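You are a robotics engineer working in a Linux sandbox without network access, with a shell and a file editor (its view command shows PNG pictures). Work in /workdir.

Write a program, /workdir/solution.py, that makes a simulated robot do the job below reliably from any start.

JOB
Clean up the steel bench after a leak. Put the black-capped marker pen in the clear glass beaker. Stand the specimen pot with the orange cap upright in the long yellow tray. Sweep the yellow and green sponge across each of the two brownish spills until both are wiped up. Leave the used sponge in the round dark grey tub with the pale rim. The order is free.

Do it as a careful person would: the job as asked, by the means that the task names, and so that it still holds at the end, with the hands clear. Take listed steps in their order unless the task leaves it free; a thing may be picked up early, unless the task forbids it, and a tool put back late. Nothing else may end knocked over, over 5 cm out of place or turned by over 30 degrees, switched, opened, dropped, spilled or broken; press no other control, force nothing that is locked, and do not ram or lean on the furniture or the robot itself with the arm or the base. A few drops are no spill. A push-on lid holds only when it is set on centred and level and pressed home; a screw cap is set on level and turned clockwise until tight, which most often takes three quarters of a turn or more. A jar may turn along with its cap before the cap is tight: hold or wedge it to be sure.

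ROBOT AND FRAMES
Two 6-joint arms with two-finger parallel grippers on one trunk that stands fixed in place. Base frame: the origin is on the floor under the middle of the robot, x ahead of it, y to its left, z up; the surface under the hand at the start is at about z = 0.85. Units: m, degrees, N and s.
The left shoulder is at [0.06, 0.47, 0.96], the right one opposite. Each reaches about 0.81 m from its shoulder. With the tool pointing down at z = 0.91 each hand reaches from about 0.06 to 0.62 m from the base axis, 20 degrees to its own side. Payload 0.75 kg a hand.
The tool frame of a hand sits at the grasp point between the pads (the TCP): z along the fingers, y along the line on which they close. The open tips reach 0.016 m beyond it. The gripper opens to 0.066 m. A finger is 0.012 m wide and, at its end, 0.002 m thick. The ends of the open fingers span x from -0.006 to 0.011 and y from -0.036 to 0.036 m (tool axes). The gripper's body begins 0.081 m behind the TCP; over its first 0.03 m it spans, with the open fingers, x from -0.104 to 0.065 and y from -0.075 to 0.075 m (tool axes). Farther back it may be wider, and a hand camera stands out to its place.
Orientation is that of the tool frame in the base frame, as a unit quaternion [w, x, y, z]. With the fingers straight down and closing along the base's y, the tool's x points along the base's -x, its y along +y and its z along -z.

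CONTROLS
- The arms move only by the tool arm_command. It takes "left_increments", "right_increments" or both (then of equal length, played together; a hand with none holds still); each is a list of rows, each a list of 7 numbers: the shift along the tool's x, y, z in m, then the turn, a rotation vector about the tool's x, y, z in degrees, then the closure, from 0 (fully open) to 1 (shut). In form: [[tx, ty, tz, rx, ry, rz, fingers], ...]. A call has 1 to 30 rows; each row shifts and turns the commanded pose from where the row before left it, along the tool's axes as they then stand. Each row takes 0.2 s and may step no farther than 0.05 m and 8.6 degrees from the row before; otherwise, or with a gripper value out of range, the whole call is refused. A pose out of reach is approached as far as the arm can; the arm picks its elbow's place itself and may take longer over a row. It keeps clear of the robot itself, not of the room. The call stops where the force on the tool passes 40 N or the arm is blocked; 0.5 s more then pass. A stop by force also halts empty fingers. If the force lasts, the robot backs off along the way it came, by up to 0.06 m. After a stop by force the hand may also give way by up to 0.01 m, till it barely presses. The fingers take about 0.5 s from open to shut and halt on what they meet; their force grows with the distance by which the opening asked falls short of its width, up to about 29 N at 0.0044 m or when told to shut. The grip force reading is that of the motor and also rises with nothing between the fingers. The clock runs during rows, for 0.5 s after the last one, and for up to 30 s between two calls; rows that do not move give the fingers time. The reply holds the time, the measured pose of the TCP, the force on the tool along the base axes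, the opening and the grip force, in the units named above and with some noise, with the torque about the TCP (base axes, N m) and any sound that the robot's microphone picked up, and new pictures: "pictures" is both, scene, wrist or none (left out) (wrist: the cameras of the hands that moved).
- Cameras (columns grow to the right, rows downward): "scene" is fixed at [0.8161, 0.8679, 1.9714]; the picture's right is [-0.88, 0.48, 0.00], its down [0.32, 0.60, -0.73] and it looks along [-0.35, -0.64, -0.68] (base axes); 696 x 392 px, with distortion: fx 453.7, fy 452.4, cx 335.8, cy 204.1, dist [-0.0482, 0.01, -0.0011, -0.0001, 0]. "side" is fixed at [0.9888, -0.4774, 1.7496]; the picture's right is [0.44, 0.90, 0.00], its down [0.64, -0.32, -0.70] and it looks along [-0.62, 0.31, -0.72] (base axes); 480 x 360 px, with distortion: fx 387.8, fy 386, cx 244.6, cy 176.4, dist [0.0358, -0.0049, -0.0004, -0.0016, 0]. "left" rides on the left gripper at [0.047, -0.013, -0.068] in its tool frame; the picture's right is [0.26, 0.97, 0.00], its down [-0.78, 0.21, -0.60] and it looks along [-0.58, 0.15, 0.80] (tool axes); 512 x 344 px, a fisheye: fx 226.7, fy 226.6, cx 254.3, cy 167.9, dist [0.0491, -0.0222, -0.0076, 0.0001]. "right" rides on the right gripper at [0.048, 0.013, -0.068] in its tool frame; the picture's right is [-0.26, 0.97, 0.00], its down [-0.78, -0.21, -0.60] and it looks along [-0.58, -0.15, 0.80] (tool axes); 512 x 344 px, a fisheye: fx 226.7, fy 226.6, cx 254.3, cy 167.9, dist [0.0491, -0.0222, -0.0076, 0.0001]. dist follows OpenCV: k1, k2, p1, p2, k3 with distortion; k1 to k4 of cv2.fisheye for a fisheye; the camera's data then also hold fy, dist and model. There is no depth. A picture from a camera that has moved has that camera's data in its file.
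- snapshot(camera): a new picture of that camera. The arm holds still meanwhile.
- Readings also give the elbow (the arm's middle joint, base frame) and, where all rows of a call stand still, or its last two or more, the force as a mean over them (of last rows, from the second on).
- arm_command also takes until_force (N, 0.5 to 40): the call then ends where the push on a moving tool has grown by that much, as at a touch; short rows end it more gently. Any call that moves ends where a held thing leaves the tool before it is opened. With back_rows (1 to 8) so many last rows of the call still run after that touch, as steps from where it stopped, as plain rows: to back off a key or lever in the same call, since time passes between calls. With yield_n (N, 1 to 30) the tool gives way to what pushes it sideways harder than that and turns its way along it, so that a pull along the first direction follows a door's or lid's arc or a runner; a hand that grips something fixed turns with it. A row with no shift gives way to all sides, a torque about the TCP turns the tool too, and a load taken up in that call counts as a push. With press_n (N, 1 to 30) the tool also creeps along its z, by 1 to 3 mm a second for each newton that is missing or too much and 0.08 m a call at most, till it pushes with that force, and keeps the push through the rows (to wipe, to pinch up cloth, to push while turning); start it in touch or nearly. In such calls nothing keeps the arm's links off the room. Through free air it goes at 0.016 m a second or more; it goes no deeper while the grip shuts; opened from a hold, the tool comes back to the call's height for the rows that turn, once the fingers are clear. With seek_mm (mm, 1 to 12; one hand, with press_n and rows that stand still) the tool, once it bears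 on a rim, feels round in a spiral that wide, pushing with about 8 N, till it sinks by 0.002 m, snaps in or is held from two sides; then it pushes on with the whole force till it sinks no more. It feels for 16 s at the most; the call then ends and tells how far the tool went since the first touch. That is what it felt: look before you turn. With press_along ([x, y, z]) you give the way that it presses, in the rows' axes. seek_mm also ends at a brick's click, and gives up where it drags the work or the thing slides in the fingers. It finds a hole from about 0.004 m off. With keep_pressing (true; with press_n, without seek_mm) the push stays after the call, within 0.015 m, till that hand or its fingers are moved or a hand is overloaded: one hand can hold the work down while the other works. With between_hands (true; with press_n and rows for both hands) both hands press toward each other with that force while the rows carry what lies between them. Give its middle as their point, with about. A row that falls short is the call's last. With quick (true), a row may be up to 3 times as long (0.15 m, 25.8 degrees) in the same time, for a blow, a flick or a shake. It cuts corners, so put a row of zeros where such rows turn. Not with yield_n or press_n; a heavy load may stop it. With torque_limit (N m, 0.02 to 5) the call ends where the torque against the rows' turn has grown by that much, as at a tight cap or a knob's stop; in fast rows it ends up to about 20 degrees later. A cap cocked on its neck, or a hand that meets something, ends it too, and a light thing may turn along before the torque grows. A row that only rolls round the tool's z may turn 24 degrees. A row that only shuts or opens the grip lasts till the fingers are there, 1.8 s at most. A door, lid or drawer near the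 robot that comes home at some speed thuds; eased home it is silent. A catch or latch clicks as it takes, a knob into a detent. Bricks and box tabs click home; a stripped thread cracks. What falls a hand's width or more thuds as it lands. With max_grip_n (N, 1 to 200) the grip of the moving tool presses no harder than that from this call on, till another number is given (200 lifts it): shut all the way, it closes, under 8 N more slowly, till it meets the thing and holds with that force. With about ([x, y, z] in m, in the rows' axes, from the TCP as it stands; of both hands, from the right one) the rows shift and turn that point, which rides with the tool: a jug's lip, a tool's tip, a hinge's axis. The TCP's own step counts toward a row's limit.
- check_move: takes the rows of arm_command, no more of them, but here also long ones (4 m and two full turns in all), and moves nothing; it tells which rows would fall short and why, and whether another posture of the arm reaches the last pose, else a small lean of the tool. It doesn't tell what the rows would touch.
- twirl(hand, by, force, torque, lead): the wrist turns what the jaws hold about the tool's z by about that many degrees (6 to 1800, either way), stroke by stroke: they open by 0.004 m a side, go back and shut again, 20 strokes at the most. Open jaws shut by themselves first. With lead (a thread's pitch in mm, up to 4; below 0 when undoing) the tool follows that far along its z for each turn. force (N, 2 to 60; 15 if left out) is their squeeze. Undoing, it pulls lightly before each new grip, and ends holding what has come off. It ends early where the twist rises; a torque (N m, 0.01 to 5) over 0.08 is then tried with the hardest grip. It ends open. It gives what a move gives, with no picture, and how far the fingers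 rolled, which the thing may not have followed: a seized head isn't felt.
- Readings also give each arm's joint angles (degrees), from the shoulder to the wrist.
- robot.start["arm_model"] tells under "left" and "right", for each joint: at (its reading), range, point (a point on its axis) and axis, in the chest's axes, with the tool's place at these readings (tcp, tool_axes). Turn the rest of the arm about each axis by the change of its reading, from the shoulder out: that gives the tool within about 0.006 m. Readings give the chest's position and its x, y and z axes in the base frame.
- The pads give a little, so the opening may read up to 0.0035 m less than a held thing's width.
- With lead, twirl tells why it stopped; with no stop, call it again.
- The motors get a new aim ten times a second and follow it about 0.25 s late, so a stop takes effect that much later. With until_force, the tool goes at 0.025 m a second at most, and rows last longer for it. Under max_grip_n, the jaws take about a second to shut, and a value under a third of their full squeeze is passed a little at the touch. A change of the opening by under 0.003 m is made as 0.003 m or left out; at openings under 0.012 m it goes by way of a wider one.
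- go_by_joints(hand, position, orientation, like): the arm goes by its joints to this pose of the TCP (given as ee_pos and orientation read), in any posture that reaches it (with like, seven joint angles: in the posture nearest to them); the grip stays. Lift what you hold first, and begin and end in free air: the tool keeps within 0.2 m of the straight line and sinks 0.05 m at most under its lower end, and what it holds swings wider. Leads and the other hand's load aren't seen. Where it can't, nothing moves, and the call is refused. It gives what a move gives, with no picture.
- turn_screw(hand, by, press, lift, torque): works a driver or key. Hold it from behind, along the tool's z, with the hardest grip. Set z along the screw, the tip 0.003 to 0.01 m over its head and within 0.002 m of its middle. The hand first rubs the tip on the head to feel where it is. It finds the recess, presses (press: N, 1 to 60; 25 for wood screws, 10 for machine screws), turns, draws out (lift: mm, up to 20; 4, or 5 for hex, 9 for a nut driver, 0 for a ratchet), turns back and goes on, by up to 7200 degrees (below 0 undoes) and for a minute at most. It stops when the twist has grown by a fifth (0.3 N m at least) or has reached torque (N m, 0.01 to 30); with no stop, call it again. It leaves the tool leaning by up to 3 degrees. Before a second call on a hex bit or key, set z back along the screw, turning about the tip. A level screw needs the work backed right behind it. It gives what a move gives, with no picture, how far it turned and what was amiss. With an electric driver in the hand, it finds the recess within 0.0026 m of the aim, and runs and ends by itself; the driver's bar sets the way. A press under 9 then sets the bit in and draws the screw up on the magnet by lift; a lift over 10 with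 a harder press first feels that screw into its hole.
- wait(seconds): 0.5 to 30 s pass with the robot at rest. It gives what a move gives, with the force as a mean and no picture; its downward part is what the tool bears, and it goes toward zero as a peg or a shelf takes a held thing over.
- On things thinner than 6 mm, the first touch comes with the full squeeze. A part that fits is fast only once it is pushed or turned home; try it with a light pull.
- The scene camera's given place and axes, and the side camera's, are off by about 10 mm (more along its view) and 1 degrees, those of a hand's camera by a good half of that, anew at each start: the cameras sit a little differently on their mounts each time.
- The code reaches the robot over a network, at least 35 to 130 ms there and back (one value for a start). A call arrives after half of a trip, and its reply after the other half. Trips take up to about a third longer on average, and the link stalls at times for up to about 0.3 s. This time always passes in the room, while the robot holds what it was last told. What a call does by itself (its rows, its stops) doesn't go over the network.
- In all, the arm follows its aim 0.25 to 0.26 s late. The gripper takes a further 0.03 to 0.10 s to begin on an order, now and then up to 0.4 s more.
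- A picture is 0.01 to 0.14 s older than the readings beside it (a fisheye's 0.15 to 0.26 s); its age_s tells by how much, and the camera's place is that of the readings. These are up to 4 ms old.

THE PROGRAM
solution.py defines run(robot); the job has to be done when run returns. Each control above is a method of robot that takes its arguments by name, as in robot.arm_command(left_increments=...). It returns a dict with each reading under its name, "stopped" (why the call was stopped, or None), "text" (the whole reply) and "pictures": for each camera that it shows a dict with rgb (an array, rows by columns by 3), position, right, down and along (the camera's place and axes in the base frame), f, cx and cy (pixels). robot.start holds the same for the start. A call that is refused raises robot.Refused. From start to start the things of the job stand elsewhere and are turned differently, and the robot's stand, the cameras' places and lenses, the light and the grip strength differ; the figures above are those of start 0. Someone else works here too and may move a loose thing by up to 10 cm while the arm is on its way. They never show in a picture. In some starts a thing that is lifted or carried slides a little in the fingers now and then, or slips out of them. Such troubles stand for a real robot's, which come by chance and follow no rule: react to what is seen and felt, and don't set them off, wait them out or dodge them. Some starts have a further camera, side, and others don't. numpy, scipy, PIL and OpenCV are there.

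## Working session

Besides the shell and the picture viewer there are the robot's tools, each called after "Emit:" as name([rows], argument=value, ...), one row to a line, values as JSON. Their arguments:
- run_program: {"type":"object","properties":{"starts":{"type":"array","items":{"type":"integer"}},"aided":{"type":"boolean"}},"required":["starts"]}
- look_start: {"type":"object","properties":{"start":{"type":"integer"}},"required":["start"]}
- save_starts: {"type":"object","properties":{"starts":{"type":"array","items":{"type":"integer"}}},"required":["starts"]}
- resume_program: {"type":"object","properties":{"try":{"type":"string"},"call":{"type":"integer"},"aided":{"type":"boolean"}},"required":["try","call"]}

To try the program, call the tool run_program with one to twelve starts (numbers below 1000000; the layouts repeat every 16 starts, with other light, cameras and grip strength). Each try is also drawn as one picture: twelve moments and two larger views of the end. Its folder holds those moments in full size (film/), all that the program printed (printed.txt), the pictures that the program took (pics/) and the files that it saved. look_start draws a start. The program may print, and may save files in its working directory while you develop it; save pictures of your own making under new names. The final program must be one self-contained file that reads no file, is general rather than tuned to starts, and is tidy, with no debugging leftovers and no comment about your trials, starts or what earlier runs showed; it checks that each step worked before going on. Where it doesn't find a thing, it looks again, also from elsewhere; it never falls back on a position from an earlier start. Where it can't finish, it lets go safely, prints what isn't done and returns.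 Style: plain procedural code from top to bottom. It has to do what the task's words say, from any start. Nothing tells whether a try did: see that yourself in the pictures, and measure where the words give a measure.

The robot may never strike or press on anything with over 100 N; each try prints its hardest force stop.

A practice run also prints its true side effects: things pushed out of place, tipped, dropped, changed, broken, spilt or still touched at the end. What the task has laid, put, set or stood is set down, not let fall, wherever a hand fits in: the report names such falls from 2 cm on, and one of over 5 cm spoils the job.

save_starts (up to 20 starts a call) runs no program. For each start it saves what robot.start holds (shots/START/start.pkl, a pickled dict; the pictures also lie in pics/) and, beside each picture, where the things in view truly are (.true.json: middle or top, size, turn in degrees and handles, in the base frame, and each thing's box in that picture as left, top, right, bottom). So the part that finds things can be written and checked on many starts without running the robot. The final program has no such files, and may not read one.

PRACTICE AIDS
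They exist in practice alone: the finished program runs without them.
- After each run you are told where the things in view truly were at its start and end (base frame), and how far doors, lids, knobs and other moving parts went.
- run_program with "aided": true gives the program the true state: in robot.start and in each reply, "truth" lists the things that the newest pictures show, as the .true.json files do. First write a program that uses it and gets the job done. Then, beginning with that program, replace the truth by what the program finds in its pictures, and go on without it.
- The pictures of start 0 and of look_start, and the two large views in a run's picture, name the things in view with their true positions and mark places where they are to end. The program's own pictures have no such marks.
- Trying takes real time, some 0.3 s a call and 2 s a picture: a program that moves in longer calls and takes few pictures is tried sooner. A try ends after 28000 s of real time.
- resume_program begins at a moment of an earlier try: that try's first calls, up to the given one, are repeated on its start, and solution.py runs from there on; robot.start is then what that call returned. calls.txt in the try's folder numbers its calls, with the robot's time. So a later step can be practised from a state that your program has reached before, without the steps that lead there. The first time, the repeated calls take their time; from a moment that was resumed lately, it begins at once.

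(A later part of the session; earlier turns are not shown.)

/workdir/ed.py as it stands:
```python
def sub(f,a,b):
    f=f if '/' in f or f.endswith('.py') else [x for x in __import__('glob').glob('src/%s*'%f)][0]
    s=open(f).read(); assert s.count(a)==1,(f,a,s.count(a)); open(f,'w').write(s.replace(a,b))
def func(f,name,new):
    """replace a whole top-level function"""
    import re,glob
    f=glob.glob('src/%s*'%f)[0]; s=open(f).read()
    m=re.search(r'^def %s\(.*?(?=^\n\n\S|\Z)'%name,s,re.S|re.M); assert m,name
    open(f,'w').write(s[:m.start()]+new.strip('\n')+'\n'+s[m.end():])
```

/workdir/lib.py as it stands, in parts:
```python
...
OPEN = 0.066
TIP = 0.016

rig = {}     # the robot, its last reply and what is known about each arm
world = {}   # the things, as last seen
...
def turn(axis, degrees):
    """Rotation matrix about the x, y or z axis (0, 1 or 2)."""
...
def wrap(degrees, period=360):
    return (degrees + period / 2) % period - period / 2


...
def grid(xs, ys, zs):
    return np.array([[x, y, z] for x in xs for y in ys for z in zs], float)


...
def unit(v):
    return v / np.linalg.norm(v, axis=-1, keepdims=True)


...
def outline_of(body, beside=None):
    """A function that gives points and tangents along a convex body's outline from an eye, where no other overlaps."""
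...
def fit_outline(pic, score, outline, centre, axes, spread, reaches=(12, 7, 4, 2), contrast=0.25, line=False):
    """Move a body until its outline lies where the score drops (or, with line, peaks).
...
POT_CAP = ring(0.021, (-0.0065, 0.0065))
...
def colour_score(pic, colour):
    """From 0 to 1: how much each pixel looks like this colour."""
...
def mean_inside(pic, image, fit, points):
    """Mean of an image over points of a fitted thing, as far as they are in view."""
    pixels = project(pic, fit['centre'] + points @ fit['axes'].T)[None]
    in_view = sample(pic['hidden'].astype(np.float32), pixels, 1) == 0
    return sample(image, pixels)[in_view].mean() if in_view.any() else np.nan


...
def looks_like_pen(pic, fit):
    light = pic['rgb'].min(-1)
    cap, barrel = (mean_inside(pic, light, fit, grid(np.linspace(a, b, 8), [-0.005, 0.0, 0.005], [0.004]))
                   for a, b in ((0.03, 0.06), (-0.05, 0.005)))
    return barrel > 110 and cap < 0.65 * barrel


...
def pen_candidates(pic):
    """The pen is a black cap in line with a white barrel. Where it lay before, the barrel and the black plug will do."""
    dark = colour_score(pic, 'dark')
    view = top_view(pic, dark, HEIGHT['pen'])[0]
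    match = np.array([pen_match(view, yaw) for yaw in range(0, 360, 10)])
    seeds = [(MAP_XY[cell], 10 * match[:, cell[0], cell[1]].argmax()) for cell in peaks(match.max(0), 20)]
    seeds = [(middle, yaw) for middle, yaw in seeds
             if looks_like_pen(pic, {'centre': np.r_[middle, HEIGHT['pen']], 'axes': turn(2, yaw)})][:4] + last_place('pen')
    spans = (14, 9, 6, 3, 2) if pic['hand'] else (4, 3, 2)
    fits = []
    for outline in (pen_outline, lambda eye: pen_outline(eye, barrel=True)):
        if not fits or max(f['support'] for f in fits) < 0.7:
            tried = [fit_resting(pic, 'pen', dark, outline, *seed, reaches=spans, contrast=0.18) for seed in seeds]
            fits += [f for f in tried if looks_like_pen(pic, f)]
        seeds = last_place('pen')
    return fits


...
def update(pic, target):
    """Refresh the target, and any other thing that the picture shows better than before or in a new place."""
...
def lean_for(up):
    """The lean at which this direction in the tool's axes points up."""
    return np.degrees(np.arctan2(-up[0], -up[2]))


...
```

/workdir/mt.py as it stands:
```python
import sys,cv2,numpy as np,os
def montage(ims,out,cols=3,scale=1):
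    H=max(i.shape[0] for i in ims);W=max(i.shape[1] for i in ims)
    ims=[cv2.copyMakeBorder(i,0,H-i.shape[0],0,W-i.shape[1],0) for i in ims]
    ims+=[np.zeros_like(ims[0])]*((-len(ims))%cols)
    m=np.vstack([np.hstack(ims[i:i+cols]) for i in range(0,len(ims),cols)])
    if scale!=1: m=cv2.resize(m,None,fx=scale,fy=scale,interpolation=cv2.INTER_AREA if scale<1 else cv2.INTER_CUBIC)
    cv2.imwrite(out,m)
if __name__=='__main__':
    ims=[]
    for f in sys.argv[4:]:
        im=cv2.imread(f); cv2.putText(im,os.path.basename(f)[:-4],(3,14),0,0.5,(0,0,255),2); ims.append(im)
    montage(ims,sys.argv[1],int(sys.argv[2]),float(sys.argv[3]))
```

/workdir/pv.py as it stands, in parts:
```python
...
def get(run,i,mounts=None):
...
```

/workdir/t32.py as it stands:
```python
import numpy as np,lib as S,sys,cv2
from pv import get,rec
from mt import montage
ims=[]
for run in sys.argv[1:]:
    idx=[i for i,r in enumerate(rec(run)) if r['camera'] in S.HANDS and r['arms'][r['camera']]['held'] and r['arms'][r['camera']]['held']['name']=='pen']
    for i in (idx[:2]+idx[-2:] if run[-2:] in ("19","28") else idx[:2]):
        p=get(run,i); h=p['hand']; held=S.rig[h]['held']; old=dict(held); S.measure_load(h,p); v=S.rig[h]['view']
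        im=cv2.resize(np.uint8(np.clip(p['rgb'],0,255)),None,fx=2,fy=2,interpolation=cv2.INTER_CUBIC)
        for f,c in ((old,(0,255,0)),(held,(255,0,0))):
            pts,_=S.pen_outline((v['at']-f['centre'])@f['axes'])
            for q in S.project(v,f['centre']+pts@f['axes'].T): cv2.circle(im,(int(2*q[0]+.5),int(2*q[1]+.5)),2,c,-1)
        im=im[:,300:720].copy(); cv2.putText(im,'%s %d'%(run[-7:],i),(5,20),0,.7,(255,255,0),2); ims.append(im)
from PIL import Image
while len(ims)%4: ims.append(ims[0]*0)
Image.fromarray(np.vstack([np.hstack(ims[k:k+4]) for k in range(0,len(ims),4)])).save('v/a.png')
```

```bash
cd /workdir && cat src/90_job.py; cat sm.sh lg.sh build.sh
```

```text
# ---------------------------------------------------------------- the pot into the tray

def tray_path(held, tray, option):
    """Two poses to look from, and the pose at which the pot stands in the tray."""
    centre = tray['centre'] + option['shift'] * along(tray['yaw']) + (HEIGHT['pot'] + 0.004 - HEIGHT['tray']) * UP
    rest = pose_with(held, centre, tray['yaw'] + option['turn'], lean_for(held['axes'][:, 2]))
    return [shifted(rest, up=0.04, back=0.06), shifted(rest, up=0.044), rest]


def tray_options(hand, held):
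    """The hand stands a little askew to the tray, so that its camera sees both long edges past the pot."""
    blocks, options = obstacles(['pot', 'tray']), []
    if not -8 < lean_for(held['axes'][:, 2]) < 52:
        return [(np.inf, None, None)]
    for shift in (-0.07, -0.035, 0.0, 0.035, 0.07):
        for t in range(0, 360, 20):
            option = {'shift': shift, 'turn': t}
            path = tray_path(held, world['tray'], option)
            cost = strain(hand, path, blocks, OPEN, load_points(held)) + 20 * abs(shift) + abs(abs(wrap(t, 180)) - 40) / 20
            options.append((cost, path[0], option))
    return options


def stand_pot_in_tray():
    hand = nearest_hand(locate('tray')['centre'])
    held = take(hand, 'pot', lambda h, held: min(option[0] for option in tray_options(h, held)))
    option = go_to_best(hand, tray_options(hand, held))
    path = home_in(hand, 'tray', lambda tray: tray_path(held, tray, option))
    if lower(hand, shifted(path[2], up=0.022)):
        raise Trouble('the pot met the rim of the tray')
    set_down(hand, path[2])
    let_go(hand)
    move_through(hand, [shifted(tcp(hand), back=0.09)])


def within_tray(pot):
    inside = block(world['tray']['centre'], 0, 0, (0.117, 0.0275), world['tray']['yaw'])
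    return pot['form'] == 'pot' and footprint_gap(pot['centre'], inside) < -0.005


def pot_is_in_tray():
    if holder('pot') or 'tray' not in world or apart(locate('pot'), world['tray']) > 0.17:
        return False
    if confirmed('tray', lambda pic: refresh(pic, 'pot') and within_tray(world['pot'])):
        return True
    world['pot']['lost'] = True
    return False


# ---------------------------------------------------------------- the pen into the beaker

def beaker_path(held, beaker, option):
    """Two poses to look from, then the pen's low end just inside the beaker, then on its floor."""
    down = held['axes'][:, 0] * np.sign(held['axes'][:, 0] @ (held['centre'] - [0, 0, 0.01]))
    end = dict(held, centre=held['centre'] + 0.0675 * down)
    lean = lean_for(-down) + option['tilt']
    foot = 0.044 * np.tan(np.radians(option['tilt'])) * along(option['heading']) - 0.087 * UP
    return [pose_with(end, beaker['centre'] + offset, option['heading'], lean)
            for offset in (0.045 * UP, 0.018 * UP, -0.012 * UP, foot)]


def beaker_options(hand, held):
    blocks, options = obstacles(['pen', 'beaker']), []
    if np.linalg.norm(held['centre']) < 0.035:
        return [(np.inf, None, None)]
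    for heading in range(0, 360, 15):
        for tilt in (0, 8, 16):
            option = {'heading': heading, 'tilt': tilt}
            path = beaker_path(held, world['beaker'], option)
            cost = strain(hand, path + [shifted(path[-1], back=0.07)], blocks) + abs(tilt - 8) / 8
            options.append((cost, path[0], option))
    return options


def put_pen_in_beaker():
    hand = nearest_hand(locate('beaker')['centre'])
    held = take(hand, 'pen', lambda h, held: min(option[0] for option in beaker_options(h, held)))
    option = go_to_best(hand, beaker_options(hand, held))
    path = home_in(hand, 'beaker', lambda beaker: beaker_path(held, beaker, option))
    if lower(hand, path[2]):
        raise Trouble('the pen met the rim of the beaker')
    set_down(hand, path[3])
    let_go(hand)
    world['pen']['lost'] = True
    move_through(hand, [shifted(tcp(hand), back=0.07), shifted(tcp(hand), back=0.07, up=0.07)])


def pen_leans_in_beaker(pic):
    for yaw in range(0, 360, 45):
        for tilt in (-62, 118):
            centre = world['beaker']['centre'] + 0.011 * along(yaw) - 0.025 * UP
            fit = fit_outline(pic, colour_score(pic, 'dark'), pen_outline, centre, turn(2, yaw) @ turn(1, tilt),
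                              [0.008, 0.008, 0.004, 8, 8, 8], (16, 9, 6, 3, 2), 0.18)
            if fit['support'] > 0.7 and fit['in_view'] > 0.5 and looks_like_pen(pic, fit):
                return True
    return False


def pen_is_in_beaker():
    return is_inside('pen', 'beaker', pen_leans_in_beaker)


# ---------------------------------------------------------------- wiping

def clear_arc(hand, held, radius, bearings, twist):
    """The longest run of poses that carries the sponge round the shoulder over these bearings, clear of the things."""
    lean, blocks, load = lean_for(held['axes'][:, 2]), obstacles(['sponge']), load_points(held)
    runs = [[]]
    for angle in np.arange(bearings.min() - 1.5 / radius, bearings.max() + 2 / radius, 0.5 / radius):
        centre = np.r_[(SHOULDER[hand] + radius * along(angle))[:2], HEIGHT[held['form']]]
        pose = pose_with(held, centre, angle + twist, lean)
        if clearance(hand, [pose], blocks, GRIP[held['form']]['shut'], load) > 0.012:
            runs[-1].append(pose)
        else:
            runs.append([])
    return max(runs, key=len)


def swept(held, arc, points):
    """Which of the points the middle part of the sponge passes over."""
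    under = [np.abs((points - (place + axes @ held['centre'])[:2]) @ (axes @ held['axes'])[:2, :2]) for place, axes in arc]
    return (np.array(under) < [0.036, 0.015]).all(-1).any(0)


def strokes(hand, held, points):
    """Arcs side by side that cover the points, and their cost. The hand turns for what it can't get at otherwise."""
    arcs, total, count = [], 0.0, len(points)
    for twist in (0, -40, 40, -80, 80):
        offsets = points - SHOULDER[hand][:2]
        radii, wiped = np.linalg.norm(offsets, axis=1), np.zeros(len(points), bool)
        width = 0.035 - 0.02 * abs(twist) / 80
        half = max(np.ptp(radii) / 2 - 0.6 * width, 0.008)
        for radius in (radii.min() + radii.max()) / 2 + np.linspace(-half, half, 2 + int(half / width)):
            arc = clear_arc(hand, held, radius, bearing(offsets.T), twist)
            if len(arc) > 2 and swept(held, arc, points).any():
                arcs.append(arc)
                total += min(strain(hand, arc[:1], []), 8) + abs(twist) / 40
                wiped |= swept(held, arc, points)
        points = points[~wiped]
        if not len(points):
            break
    return arcs, total + 40 * len(points) / count


def wipe(hand, points):
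    """Press the sponge lightly on the bench and sweep it to and fro along each arc."""
    for arc in strokes(hand, rig[hand]['held'], points)[0]:
        go(hand, shifted(arc[0], up=0.03))
        set_down(hand, arc[0])
        depth = tcp(hand)[0][2] - arc[0][0][2] - 0.004
        poses = [shifted(pose, up=depth) for pose in arc[:-1:2] + arc[-1:]]
        for stroke in (poses, poses[-2::-1], poses[1:], poses[-2::-1]):
            move(hand, stroke, pressing=True)
        move_through(hand, [shifted(poses[0], up=0.035)])


def remains(hand, spill):
    """The points at which pictures from different sides still show something of a spill."""
    unseen = points = np.column_stack([spill, np.full(len(spill), BENCH)])[::5]
    left, pics = [spill[:0]], []
    for count in range(5):
        pic = look_at(hand, points if count < 2 else unseen, 0.15, pics)
        pics.append(pic)
        left += [p['points'] for p in stains(pic, 0.3, 0.00002) if np.linalg.norm(spill - p['middle'], axis=1).min() < 0.03]
        glare = pic['rgb'].min(-1) > max(0.97 * pic['rgb'].max(), 200)
        unseen = unseen[sample(np.float32(pic['hidden'] | glare), project(pic, unseen)[None], 1)[0] > 0]
        if count and len(unseen) < 0.03 * len(points):
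            break
    return np.vstack(left)


def wipe_spills():
    """One pass over what is left of each spill, by the nearer arm, the left one first."""
    spills = sorted([spill for spill in world['spills'] if len(spill['left'])], key=lambda spill: -spill['left'][0, 1])
    for hand in HANDS:
        mine = [spill for spill in spills if nearest_hand(spill['points'].mean(0)) == hand]
        if mine:
            take(hand, 'sponge', lambda h, held: sum(strokes(h, held, spill['left'][::3])[1] for spill in mine))
        for spill in mine:
            wipe(hand, spill['left'])
            spill['left'] = remains(hand, spill['points'])


def spills_are_wiped():
    return len(world['spills']) == 2 and not any(len(spill['left']) for spill in world['spills'])


# ---------------------------------------------------------------- the sponge into the tub

def tub_path(tub, heading):
    """Two poses to look from, then the lowest pose in the tub's mouth at which the hand still clears its rim."""
    return [(tub['centre'] + 0.008 * along(heading) + up * UP, tool_axes(heading, 0)) for up in (0.09, 0.06, -0.07)]


def tub_options(hand):
    blocks, options = obstacles(['sponge', 'tub']), []
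    for heading in range(0, 360, 15):
        path = tub_path(world['tub'], heading)
        cost = strain(hand, path, blocks) + abs(wrap(heading - bearing(path[0][0] - SHOULDER[hand]))) / 90
        options.append((cost, path[0], heading))
    return options


def leave_sponge_in_tub():
    hand = nearest_hand(locate('tub')['centre'])
    take(hand, 'sponge', lambda h, held: 0.0)
    heading = go_to_best(hand, tub_options(hand))
    path = home_in(hand, 'tub', lambda tub: tub_path(tub, heading))
    move_through(hand, [shifted(path[2], up=0.02)])
    lower(hand, path[2])
    shed_sponge(hand)
    world['sponge']['lost'] = True
    move_through(hand, [path[0]])


def sponge_lies_in_tub(pic):
    """Green or yellow shows on the tub's floor, and not between the fingers."""
    score = np.maximum(colour_score(pic, 'green'), colour_score(pic, 'yellow')) > 0.5
    mouth = covered(pic, world['tub']['centre'] + TUB_MOUTH, 0)
    return (score & mouth).sum() > 0.03 * mouth.sum() and score.mean() < 0.12


def sponge_is_in_tub():
    return is_inside('sponge', 'tub', sponge_lies_in_tub)


# ---------------------------------------------------------------- the job

def look_round():
    pics = survey(THINGS)
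    world['spills'] = find_spills(pics)
    world['front'] = min([world[name]['centre'][0] for name in THINGS if name in world], default=0.3) + 0.02


def all_is_seen():
    return all(name in world for name in THINGS) and len(world['spills']) == 2


def back_off():
    """After trouble: open a hand that has lost its load, and lift both hands clear."""
    for hand in HANDS:
        if rig[hand]['held'] and not grips(hand):
            name = rig[hand]['held']['name']
            let_go(hand)
            world[name]['lost'] = True
        place, axes = tcp(hand)
        if place[2] < 1.05:
            polar = to_polar(hand, (place, axes))
            low = within_reach(hand, polar + [0, 0, 0.05, 0, 0])
            high = within_reach(hand, polar + [0, 0, max(0.1, 1.03 - place[2]), 0, 0])
            follow(hand, swing(hand, [polar, low, high]))


def attempt(is_done, step, tries=6):
    """Repeat a step until its check holds."""
    for count in range(tries + 1):
        try:
            if is_done():
                return True
            if count < tries:
                step()
        except Trouble as trouble:
            print('Trouble:', trouble)
            rig['shunned'].append(rig['chosen'])
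            back_off()
    return False


def hands_are_empty():
    return not any(rig[hand]['held'] for hand in HANDS)


def empty_hands():
    for hand in HANDS:
        if rig[hand]['held']:
            spots = free_spots(rig[hand]['held']['name'], hand)
            put_on_bench(hand, [(0.1 * rank, spot) for rank, spot in enumerate(spots)])


def hands_are_parked():
    return all(np.linalg.norm(tcp(hand)[0] - PARK[hand][0]) < 0.03 for hand in HANDS)


def park_hands():
    for hand in HANDS:
        go(hand, PARK[hand])


def run(robot):
    rig.update(robot=robot, reply=robot.start, shunned=[], handled=set(), chosen=PARK['left'], surveys=0)
    for hand in HANDS:
        rig[hand] = {'lag': np.array([0, -0.3, -0.2, 0, -0.4, 0]), 'closure': 0.0, 'held': None,
                     'mount': (np.zeros(3), np.eye(3)), 'measured': False}
    world.clear()
    world['spills'] = []
    attempt(all_is_seen, look_round, 3)

    steps = [('standing the pot in the tray', pot_is_in_tray, stand_pot_in_tray),
             ('putting the pen in the beaker', pen_is_in_beaker, put_pen_in_beaker),
             ('wiping up the spills', spills_are_wiped, wipe_spills),
             ('leaving the sponge in the tub', sponge_is_in_tub, leave_sponge_in_tub)]
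    if 'sponge' in world and 'beaker' in world and apart(world['sponge'], world['beaker']) < 0.18:
        steps.append(steps.pop(1))     # sticking out of the beaker, the pen would bar the way to the sponge
    done = {words: False for words, _, _ in steps}

    # The second round checks everything once more and redoes what is amiss. Until then the sponge waits for the wiping.
    for last_round in (False, True) if 'rack' in world else ():
        for words, is_done, step in steps:
            if last_round or step is not leave_sponge_in_tub or spills_are_wiped():
                done[words] = attempt(is_done, step)
            if not done[words]:
                attempt(hands_are_empty, empty_hands, 3)
    attempt(hands_are_parked, park_hands, 3)
    for words in done:
        if not done[words]:
            print('Not done:', words)
#!/bin/bash
# sm.sh RUN : summary of each try of a run
for d in runs/$1_*; do echo "== $d"; W=${W:-110} ./lg.sh $(basename $d) 0 9999 | grep -E "WIPE|remains|TROUBLE|PUT|PICK|FIND|END.*False|agree.*None|confirmed.*False|clings True" | sed 's/ yaw.*//' | tr '\n' ';' | sed 's/; /;/g'; echo; tail -1 $d/log.txt; done
#!/bin/bash
# lg.sh RUN from to : compact log
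awk -v a=$2 -v b=$3 '$1>=a && $1<=b' $(ls -d runs/$1* | awk "{print length, \$0}" | sort -n | head -1 | cut -d" " -f2)/log.txt | sed 's/<run_path>.Trouble: //; s/stopped in row \([0-9]*\) (.* hand): the held thing left the tool; the commanded pose is now the measured one/left-tool r\1/; s/ sup 0.00 view 0.00//; s/\([0-9]\.[0-9][0-9][0-9]\)[0-9]*/\1/g; s/, /,/g; s/\.0\([],]\)/\1/g' | tr -s ' ' | awk '/ pic /{p=" (p"$3")";next} /left-tool/{n++;next} / load /&&!ENVIRON["L"]{next} {print $0 p (n?" ["n" stops]":""); p="";n=0}' | cut -c1-${W:-140}
#!/bin/bash
cd /workdir; python3 - "$@" <<'P'
import glob,sys
parts=[open(f).read().strip('\n') for f in sorted(glob.glob('src/*.py'))]
open('lib.py','w').write('\n\n\n'.join(parts)+'\n')
open('solution.py','w').write('\n\n\n'.join(parts+[open(f).read().strip('\n') for f in sys.argv[1:]])+'\n')
P
```

```bash
cd /workdir && cat > /tmp/e.py <<'E'
from ed import *
func('80','measure_load','''
def measure_load(hand, pic):
    """The pen and the pot can turn and slide in the fingers: fit them anew, unless too much of them is hidden."""
    held = rig[hand]['held']
    if held['name'] == 'sponge':
        return
    colour, outline, spans, sure = {'pen': ('dark', pen_outline, (16, 9, 5, 3, 2), 0.55),
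                                    'pot': ('orange', outline_of(POT_CAP), (25, 14, 8, 4, 2), 0.85)}[held['name']]
    local = dict(rig[hand]['view'], hidden=pic['fingers'])
    pads, fits = np.array([0.002, 0, 0.009]), []
    for pitch, slide in product((0, -7, 7, -14, 14, -22, 22, -32, 32), (0, -0.005, 0.005, -0.012, 0.012)):
        centre = pads + turn(1, pitch) @ (held['centre'] + slide * held['axes'][:, 0] - pads)
        fit = fit_outline(local, colour_score(pic, colour), outline, centre, turn(1, pitch) @ held['axes'],
                          [0.006, 0.002, 0.004, 2, 6, 2], spans, 0.18)
        off_pads = np.linalg.norm(np.cross(fit['centre'] - pads, fit['axes'][:, 0]))
        plausible = held['name'] == 'pot' or (off_pads < 0.007 and looks_like_pen(local, fit))
        if fit['support'] > sure and fit['in_view'] > 0.55 and plausible:
            change = 3 * np.linalg.norm(fit['centre'] - held['centre']) + 0.1 * np.linalg.norm(fit['axes'] - held['axes'])
            fits.append(dict(fit, merit=fit['support'] - change))
    if fits:
        best = max(fits, key=lambda fit: fit['merit'])
        held.update(centre=best['centre'], axes=best['axes'])
''')
E
PYTHONPATH=. python3 /tmp/e.py && ./build.sh debug.py && time python3 t31.py && python3 t31.py x
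```

```text
7_start18 pen [-1 0] -1 [-1 0] -0 [1 0] 0 [1 0] 1 [1 1] -2 [0 0] 0
7_start22 pen [-1 -1] 2 [0 0] 0 [0 0] -0
7_start25 pen [ 4 -3] -1 [0 2] 1 [0 0] 0 [0 0] -0
7_start28 pen [0 0] 0 [ -3 -16] -9 [0 0] 0 [0 0] 0
7_start29 pen [ 1 -2] 0 [0 1] -0 [0 1] -0
7_start30 pen [-2 -9] -7 [0 0] 0 [0 0] 0
8_start16 pen [ 2 -3] 4 [2 0] 6 [ 0 -2] -1 [0 0] 1 [-1 0] 0
8_start17 pen [0 0] -1 [ 0 -1] -1 [0 0] -1 [ 0 -1] -1 [ 0 -1] -1
8_start19 pen [0 0] 0 [0 0] 0 [0 0] 0 [0 0] 0 [0 0] 0
8_start20 pen [-10 18] -1 [0 0] -1 [-16 12] 1 [0 0] 0
8_start21 pen 
8_start23 pen [ 1 -1] -1 [1 0] -0 [0 0] 0
0_start21 pen [-2 3] 1 [-1 -3] 2 [ 0 -4] 2 [ 1 -5] 3
0_start24 pen [0 0] 0 [0 0] 0 [0 0] 0
0_start26 pen [1 0] -0 [0 0] -1 [-1 1] -0 [-1 1] 0 [-1 1] 0 [1 1] 2
0_start27 pen [ 1 -1] 1 [-11 19] 17 [ 2 15] 16 [0 0] 0
0_start31 pen [ 0 -1] -4 [-1 0] 1 [-1 1] 3 [ 2 -1] 4 [-1 2] 3
0_start32 pen [ 0 -1] 4 [0 0] 0 [0 0] 0 [0 0] 0
7_start18 pen [ 0 -1] 0 [ 1 -1] 1 [0 0] 0 [0 0] 0 [0 0] 0 [0 0] 0
7_start22 pen [0 0] 0 [0 0] -0 [0 0] -0
7_start25 pen [0 0] -0 [0 0] -0 [0 0] 0 [0 0] 0
7_start28 pen [-10 -15]-19 [ 0 -1] -0 [ 8 -5] -2 [ 3 -10]-12
7_start29 pen [0 0] -0 [0 0] -0 [0 0] -0
7_start30 pen [0 0] 0 [-17 13] 6 [ 7 -7] -2
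8_start16 pen [0 0] -0 [ 1 -6] -3 [0 0] -0 [0 0] -0 [-5 4] -3
8_start17 pen [0 0] -0 [ 0 -3] -2 [ 0 -3] -2 [0 0] -0 [0 0] -0
8_start19 pen [-3 5]-19 [-8 -5] -7 [ 8 -5] -2 [ 3 -10]-12 [-2 -5] -9
8_start20 pen [0 1] -1 [0 0] 0 [0 0] 0 [ 2 -10]-12
8_start21 pen 
8_start23 pen [0 0] 0 [ 0 -1] -0 [0 0] -0
0_start21 pen [ 0 -2] -3 [0 0] 0 [ 1 -1] 1 [-1 1] -0
0_start24 pen [-9 -4] -7 [ 7 -7] -2 [ 1 -10]-12
0_start26 pen [0 0] 0 [0 0] 0 [0 0] -0 [0 0] -1 [0 0] -0 [0 0] 0
0_start27 pen [-10 6] -5 [0 0] 0 [0 0] -0 [0 0] -0
0_start31 pen [0 0] -0 [0 0] 0 [ 2 -2] 1 [0 1] -0 [0 1] -0
0_start32 pen [0 0] 0 [-1 -2] 3 [ 7 -8]-12 [ 1 -6] -9
real	1m40.280s
user	3m10.082s
sys	0m0.463s
```

```bash
cd /workdir && python3 t32.py 027_start28 027_start30 028_start20
```

```text
(no output)
```

View /workdir/v/a.png

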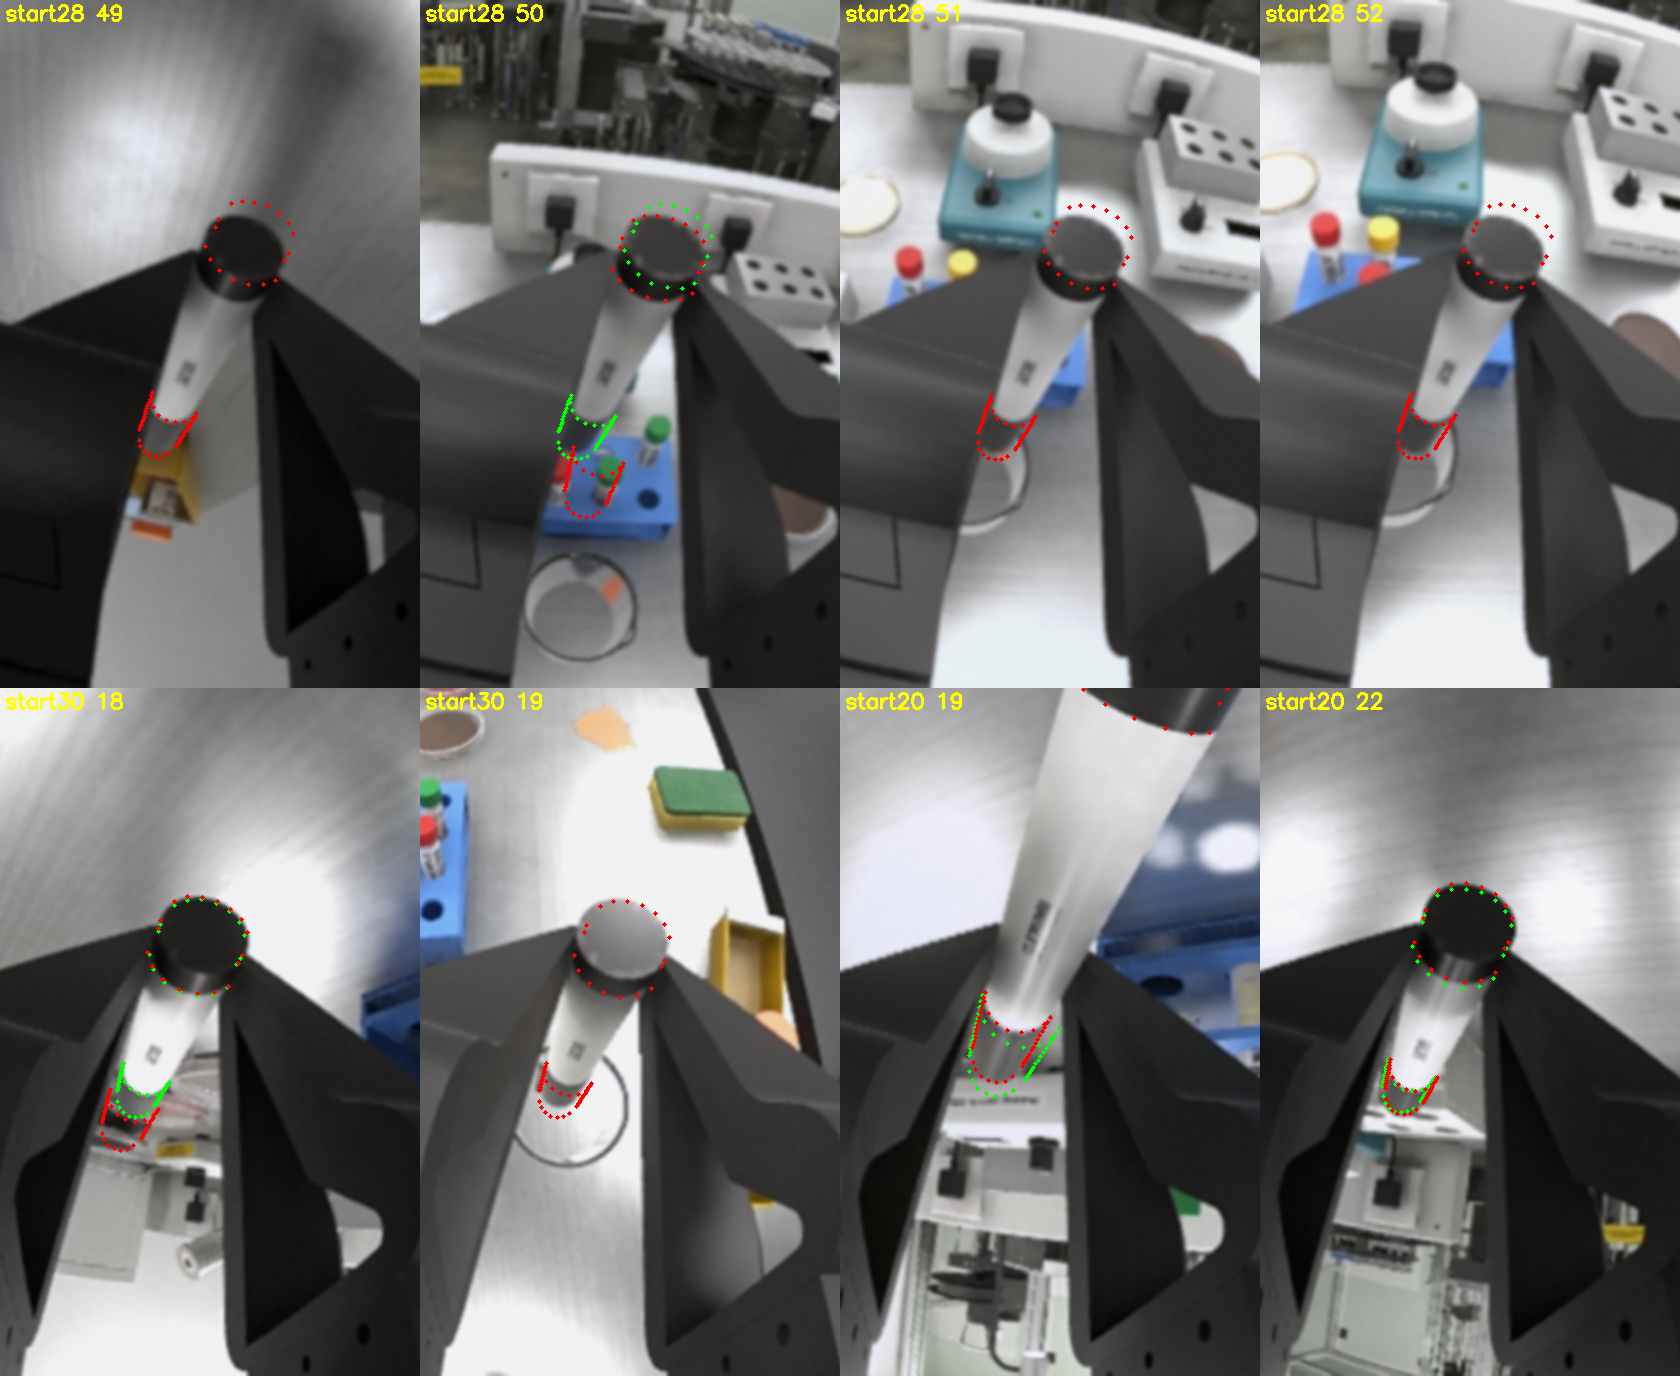

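```bash
cd /workdir && cat > /tmp/e.py <<'E'
from ed import *
sub('80',"""        off_pads = np.linalg.norm(np.cross(fit['centre'] - pads, fit['axes'][:, 0]))
        plausible = held['name'] == 'pot' or (off_pads < 0.007 and looks_like_pen(local, fit))
        if fit['support'] > sure and fit['in_view'] > 0.55 and plausible:
""","""        if fit['support'] > sure and fit['in_view'] > 0.55 and (held['name'] == 'pot' or is_held_pen(local, fit)):
""")
sub('80',"""    pads, fits = np.array([0.002, 0, 0.009]), []
""","""    fits = []
""")
sub('80',"""centre = pads + turn(1, pitch) @ (held['centre'] + slide * held['axes'][:, 0] - pads)""","""centre = PADS + turn(1, pitch) @ (held['centre'] + slide * held['axes'][:, 0] - PADS)""")
sub('80',"""def measure_load(""",'''def is_held_pen(pic, fit):
    """Whether a fit in the tool's axes passes between the pads and shows a barrel that is light right up to the cap."""
    top = 0.006 * unit((pic['at'] - fit['centre']) @ fit['axes'] * [0, 1, 1])
    light = [mean_inside(pic, pic['rgb'].min(-1), fit, top + grid([x, x + 0.005], [-0.003, 0, 0.003], [0]))
             for x in (-0.04, -0.025, -0.01, 0.0, 0.009, 0.032)]
    off_pads = np.linalg.norm(np.cross(fit['centre'] - PADS, fit['axes'][:, 0]))
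    return off_pads < 0.007 and np.min(light[:-1]) > max(0.55 * np.max(light[:-1]), 1.2 * light[-1])


def measure_load(''')
sub('10',"""TIP = 0.016
""","""TIP = 0.016
PADS = np.array([0.002, 0.0, 0.009])
""")
E
PYTHONPATH=. python3 /tmp/e.py && ./build.sh debug.py && time python3 t31.py && python3 t31.py x
```

```text
7_start18 pen [-1 0] -1 [-1 0] -0 [1 0] 0 [1 0] 1 [1 1] -2 [0 0] 0
7_start22 pen [-1 -1] 2 [0 0] 0 [0 0] -0
7_start25 pen [ 4 -3] -1 [0 2] 1 [0 0] 0 [0 0] -0
7_start28 pen [0 0] 0 [ -3 -13] -7 [0 0] 0 [0 0] 0
7_start29 pen [ 1 -2] 0 [0 1] -0 [0 1] -0
7_start30 pen [0 0] 0 [2 1] 3 [0 0] -0
8_start16 pen [ 2 -3] 4 [2 0] 6 [ 0 -2] -1 [0 0] 1 [-1 0] 0
8_start17 pen [0 0] 0 [ 0 -1] -1 [0 0] -1 [ 0 -1] -1 [ 0 -1] -1
8_start19 pen [0 0] 0 [0 0] 0 [0 0] 0 [0 0] 0 [0 0] 0
8_start20 pen [-10 18] -1 [0 0] -1 [2 0] -1 [0 0] -0
8_start21 pen 
8_start23 pen [ 1 -1] -1 [1 0] -0 [0 0] 0
0_start21 pen [-2 3] 1 [-1 -3] 2 [ 0 -4] 2 [ 1 -5] 3
0_start24 pen [0 0] 0 [0 0] 1 [0 1] 0
0_start26 pen [1 0] -0 [0 0] -1 [-1 1] -0 [-1 1] 0 [-1 1] 0 [1 1] 2
0_start27 pen [ 1 -1] 1 [ 2 15] 16 [ 2 15] 16 [0 0] 0
0_start31 pen [-4 -4] 26 [-1 0] 1 [-2 4] 3 [-3 5] 3 [-1 3] 4
0_start32 pen [ 0 -1] 4 [-3 1] 2 [-3 0] 2 [1 0] 1
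7_start18 pen [ 0 -1] 0 [ 1 -1] 1 [0 0] 0 [0 0] 0 [0 0] 0 [0 0] 0
7_start22 pen [0 0] 0 [0 0] -0 [0 0] -0
7_start25 pen [0 0] -0 [0 0] -0 [0 0] 0 [0 0] 0
7_start28 pen [-10 -15]-19 [ 0 -3] -1 [ 8 -5] -2 [ 3 -10]-12
7_start29 pen [0 0] -0 [0 0] -0 [0 0] -0
7_start30 pen [-11 -15]-19 [0 0] -0 [0 0] -0
8_start16 pen [0 0] -0 [ 1 -6] -3 [0 0] -0 [0 0] -0 [-5 4] -3
8_start17 pen [-4 6]-19 [ 0 -3] -2 [ 0 -3] -2 [0 0] -0 [0 0] -0
8_start19 pen [-3 5]-19 [-8 -5] -7 [ 8 -5] -2 [ 3 -10]-12 [-2 -5] -9
8_start20 pen [0 1] -1 [0 0] 0 [0 0] -0 [0 0] -0
8_start21 pen 
8_start23 pen [0 0] 0 [ 0 -1] -0 [0 0] -0
0_start21 pen [ 0 -2] -3 [0 0] 0 [ 1 -1] 1 [-1 1] -0
0_start24 pen [-9 -4] -7 [ 1 -1] 0 [0 0] 0
0_start26 pen [0 0] 0 [0 0] 0 [0 0] -0 [0 0] -1 [0 0] -0 [0 0] 0
0_start27 pen [-10 6] -5 [0 0] 0 [0 0] -0 [0 0] -0
0_start31 pen [ 1 -3] 4 [0 0] 0 [ 3 -3] 2 [ 2 -3] 0 [-1 0] -1
0_start32 pen [0 0] 0 [ 2 -1] 2 [0 0] -0 [ 0 -2] -1
real	2m5.271s
user	4m1.663s
sys	0m0.571s
```

```bash
cd /workdir && python3 t32.py 030_start31 027_start28 028_start17 && cat > t33.py <<'E'
import numpy as np,lib as S,sys
from pv import get,rec
run,i=sys.argv[1],int(sys.argv[2])
p=get(run,i); h=p['hand']; held=S.rig[h]['held']; old=dict(held)
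f=S.is_held_pen; seen=set()
def spy(pic,fit):
    top = 0.006 * S.unit((pic['at'] - fit['centre']) @ fit['axes'] * [0, 1, 1])
    light = [S.mean_inside(pic, pic['rgb'].min(-1), fit, top + S.grid([x, x + 0.005], [-0.003, 0, 0.003], [0])) for x in (-0.04, -0.025, -0.01, 0.0, 0.009, 0.032)]
    d=(tuple(np.round(1000*(fit['centre']-old['centre']))[::2].astype(int).tolist()),round(float(S.wrap(S.lean_for(fit['axes'][:,2])-S.lean_for(old['axes'][:,2])))))
    if d not in seen: print(d,'%.2f %.2f'%(fit['support'],fit['in_view']),np.round(light),'%.4f'%np.linalg.norm(np.cross(fit['centre'] - S.PADS, fit['axes'][:, 0])),f(pic,fit))
    seen.add(d)
    return f(pic,fit)
S.is_held_pen=spy
print(old['centre'],old['axes'][:,0]); S.measure_load(h,p)
E
python3 t33.py 027_start28 50
```

```text
[-0.0419  0.      0.0287] [-0.9364  0.      0.351 ]
((-3, -16), -9) 0.68 0.63 [143. 141. 114.  87.  86.  72.] 0.0060 False
((-3, -13), -7) 0.66 0.63 [144. 138. 117.  99.  97.  61.] 0.0045 True
((-2, -16), -8) 0.66 0.63 [143. 140. 115.  88.  89.  70.] 0.0059 True
((-3, -20), -12) 0.60 0.58 [135. 135.  94.  85.  67.  59.] 0.0078 False
```

View /workdir/v/a.png

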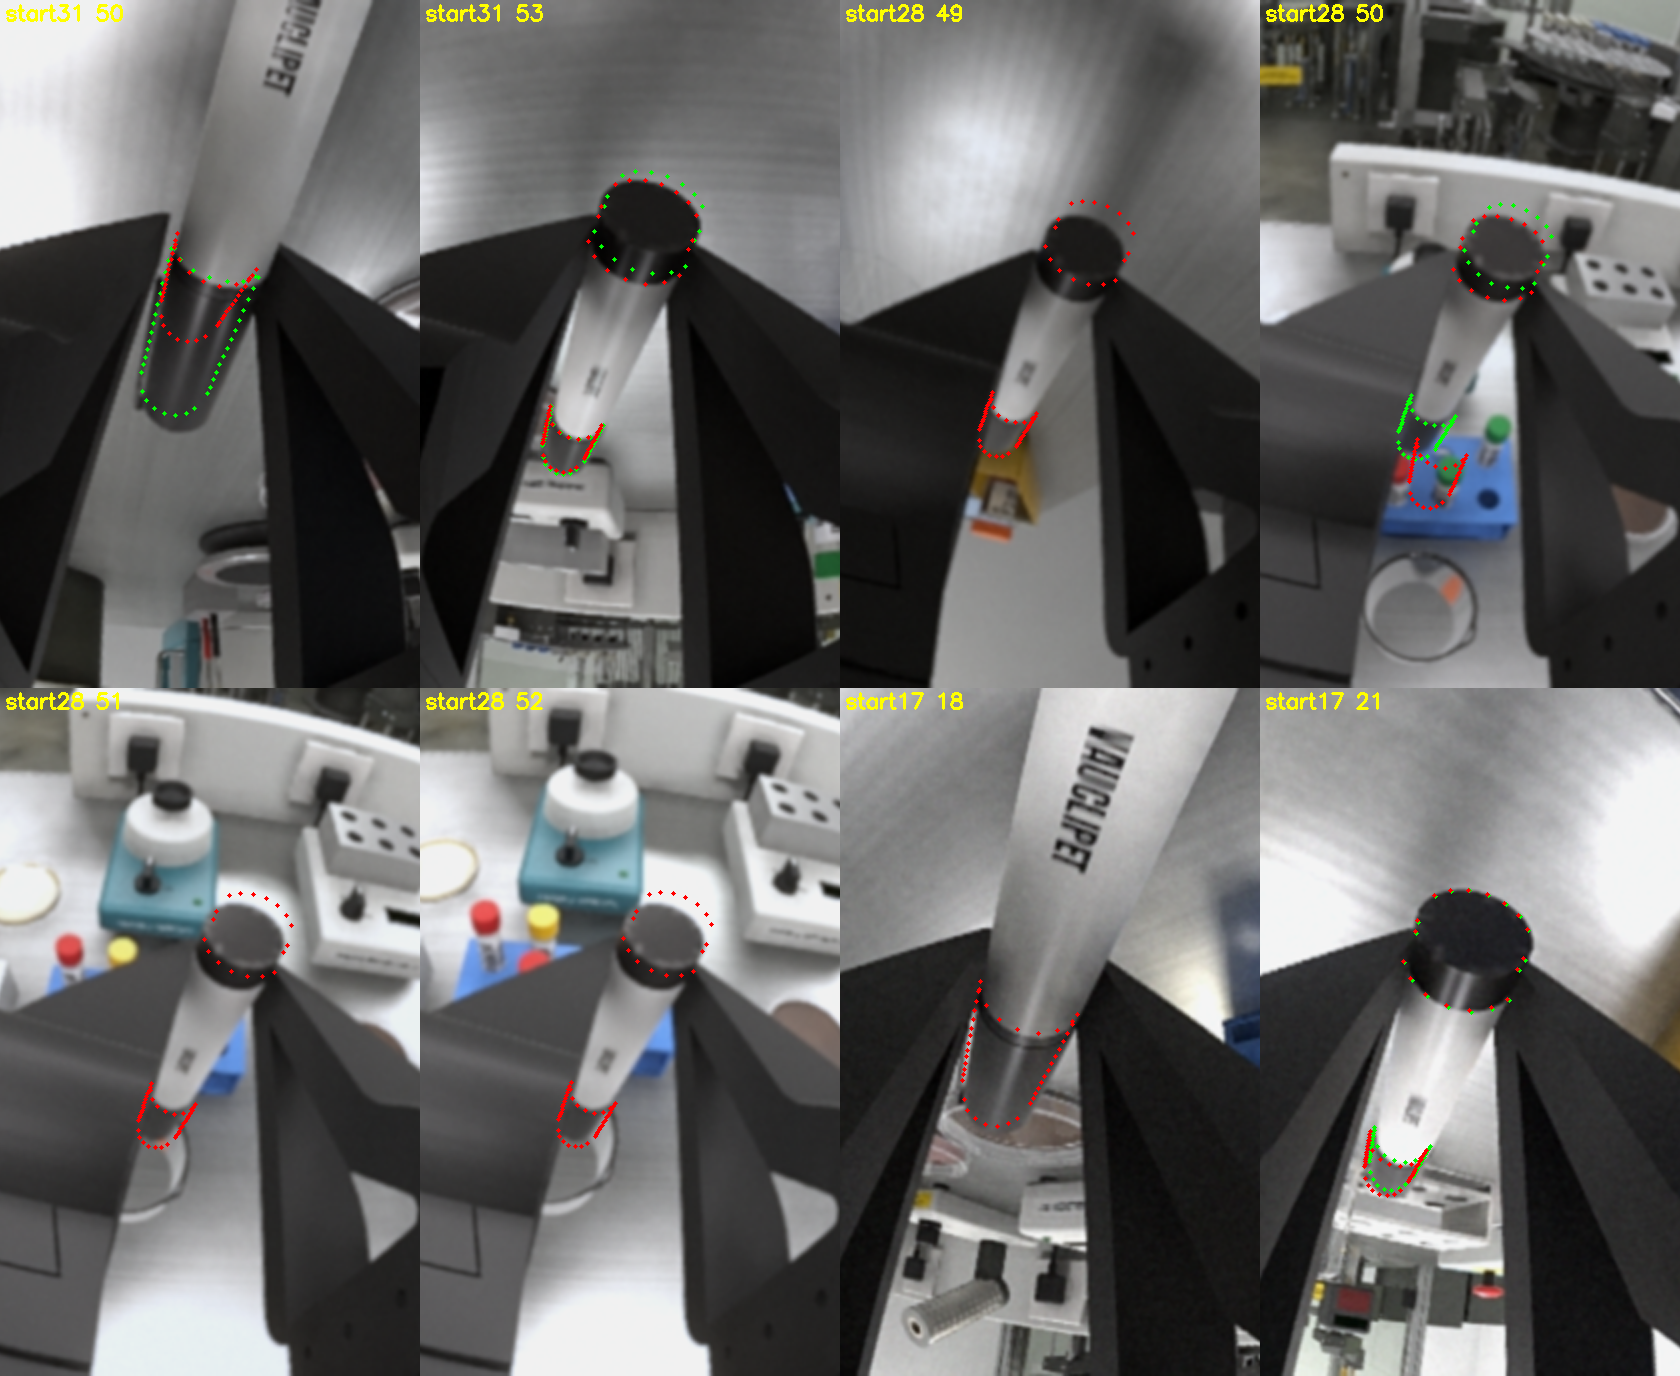

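```bash
cd /workdir && cat > /tmp/e.py <<'E'
from ed import *
func('80','is_held_pen','''
def is_held_pen(pic, fit):
    """Whether a fit in the tool's axes passes between the pads and goes from light to dark where the cap begins."""
    top = 0.006 * unit((pic['at'] - fit['centre']) @ fit['axes'] * [0, 1, 1])
    barrel, cap = (mean_inside(pic, pic['rgb'].min(-1), fit, top + grid(xs, [-0.003, 0, 0.003], [0]))
                   for xs in ((0.0, 0.004, 0.008), (0.032, 0.038, 0.044)))
    return np.linalg.norm(np.cross(fit['centre'] - PADS, fit['axes'][:, 0])) < 0.007 and barrel > 1.3 * cap
''')
sub('80',"""        if fit['support'] > sure and fit['in_view'] > 0.55 and (held['name'] == 'pot' or is_held_pen(local, fit)):
            change = 3 * np.linalg.norm(fit['centre'] - held['centre']) + 0.1 * np.linalg.norm(fit['axes'] - held['axes'])
            fits.append(dict(fit, merit=fit['support'] - change))
""","""        change = 7 * np.linalg.norm(fit['centre'] - held['centre']) + np.linalg.norm(fit['axes'] - held['axes']) / 4
        fit['merit'] = fit['support'] - change
        convincing = fit['support'] > 0.85 if held['name'] == 'pot' else fit['merit'] > 0.55 and is_held_pen(local, fit)
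        if convincing and fit['in_view'] > 0.55:
            fits.append(fit)
""")
sub('80',"""    colour, outline, spans, sure = {'pen': ('dark', pen_outline, (16, 9, 5, 3, 2), 0.55),
                                    'pot': ('orange', outline_of(POT_CAP), (25, 14, 8, 4, 2), 0.85)}[held['name']]
""","""    colour, outline, spans = {'pen': ('dark', pen_outline, (16, 9, 5, 3, 2)),
                              'pot': ('orange', outline_of(POT_CAP), (25, 14, 8, 4, 2))}[held['name']]
""")
E
PYTHONPATH=. python3 /tmp/e.py && ./build.sh debug.py && time python3 t31.py && python3 t31.py x; python3 t33.py 030_start27 32
```

```text
7_start18 pen [-1 0] -1 [-1 0] -0 [1 0] 0 [1 0] 1 [1 1] -2 [0 0] 0
7_start22 pen [-1 -1] 2 [0 0] 0 [0 0] -0
7_start25 pen [ 4 -3] -1 [0 2] 1 [0 0] 0 [0 0] -0
7_start28 pen [0 0] 0 [0 0] 0 [0 0] 0 [0 0] 0
7_start29 pen [ 1 -2] 0 [0 1] -0 [0 1] -0
7_start30 pen [0 0] 0 [2 1] 3 [0 0] -0
8_start16 pen [0 0] 0 [2 0] 6 [ 0 -2] -1 [0 0] 1 [-1 0] 0
8_start17 pen [0 0] -1 [ 0 -1] -1 [0 0] -1 [ 0 -1] -1 [ 0 -1] -1
8_start19 pen [0 0] 0 [0 0] 0 [0 0] 0 [0 0] 0 [0 0] 0
8_start20 pen [0 0] 0 [0 0] -1 [2 0] -1 [0 0] -0
8_start21 pen 
8_start23 pen [ 1 -1] -1 [1 0] -0 [0 0] 0
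0_start21 pen [-2 3] 1 [-1 -3] 2 [ 0 -4] 2 [ 1 -5] 3
0_start24 pen [0 0] 0 [0 0] 1 [0 0] 0
0_start26 pen [1 0] -0 [0 0] -1 [-1 1] -0 [-1 1] 0 [-1 1] 0 [1 1] 2
0_start27 pen [ 1 -1] 1 [ 2 15] 16 [0 0] 0 [0 0] 0
0_start31 pen [ 0 -1] -4 [-1 0] 1 [-2 4] 3 [-3 5] 3 [-1 3] 4
0_start32 pen [ 0 -1] 4 [-3 1] 2 [-3 0] 2 [1 0] 1
7_start18 pen [ 0 -1] 0 [ 1 -1] 1 [0 0] 0 [-8 -9]-12 [0 0] 0 [12 11] 18
7_start22 pen [0 0] 0 [0 0] -0 [0 0] -0
7_start25 pen [0 0] -0 [0 0] -0 [0 0] 0 [0 0] 0
7_start28 pen [-10 -15]-19 [ -3 -16] -9 [ 8 -5] -2 [ 3 -10]-12
7_start29 pen [0 0] -0 [0 0] -0 [0 0] -0
7_start30 pen [-11 -15]-19 [0 0] -0 [0 0] -0
8_start16 pen [-7 -8] -7 [ 1 -6] -3 [0 0] -0 [0 0] -0 [-3 16] 18
8_start17 pen [0 0] -0 [ 0 -3] -2 [ 0 -3] -2 [ 4 -10]-12 [0 0] -0
8_start19 pen [-3 5]-19 [-8 -5] -7 [ 8 -5] -2 [ 3 -10]-12 [-2 -5] -9
8_start20 pen [-1 6]-19 [0 0] 0 [0 0] -0 [0 0] -0
8_start21 pen 
8_start23 pen [0 0] 0 [ 0 -1] -0 [0 0] -0
0_start21 pen [ 0 -2] -3 [0 0] 0 [-8 -8]-12 [-2 -5] -9
0_start24 pen [-9 -4] -7 [ 1 -1] 0 [0 0] -0
0_start26 pen [ 4 -16]-19 [0 0] 0 [0 0] -0 [0 0] -1 [0 0] -0 [12 10] 18
0_start27 pen [-10 6] -5 [0 0] 0 [ 8 -9]-12 [0 0] -0
0_start31 pen [0 0] -0 [-8 -6] -7 [ 3 -3] 2 [ 2 -3] 0 [-1 0] -1
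0_start32 pen [0 0] 0 [ 2 -1] 2 [0 0] -0 [ 0 -2] -1
[-0.0499  0.      0.005 ] [-0.9999  0.     -0.0132]
((2, 15), 16) 0.76 0.92 [114. 129. 141. 155. 156.  70.] 0.0026 True
real	1m40.268s
user	3m11.345s
sys	0m0.435s
```

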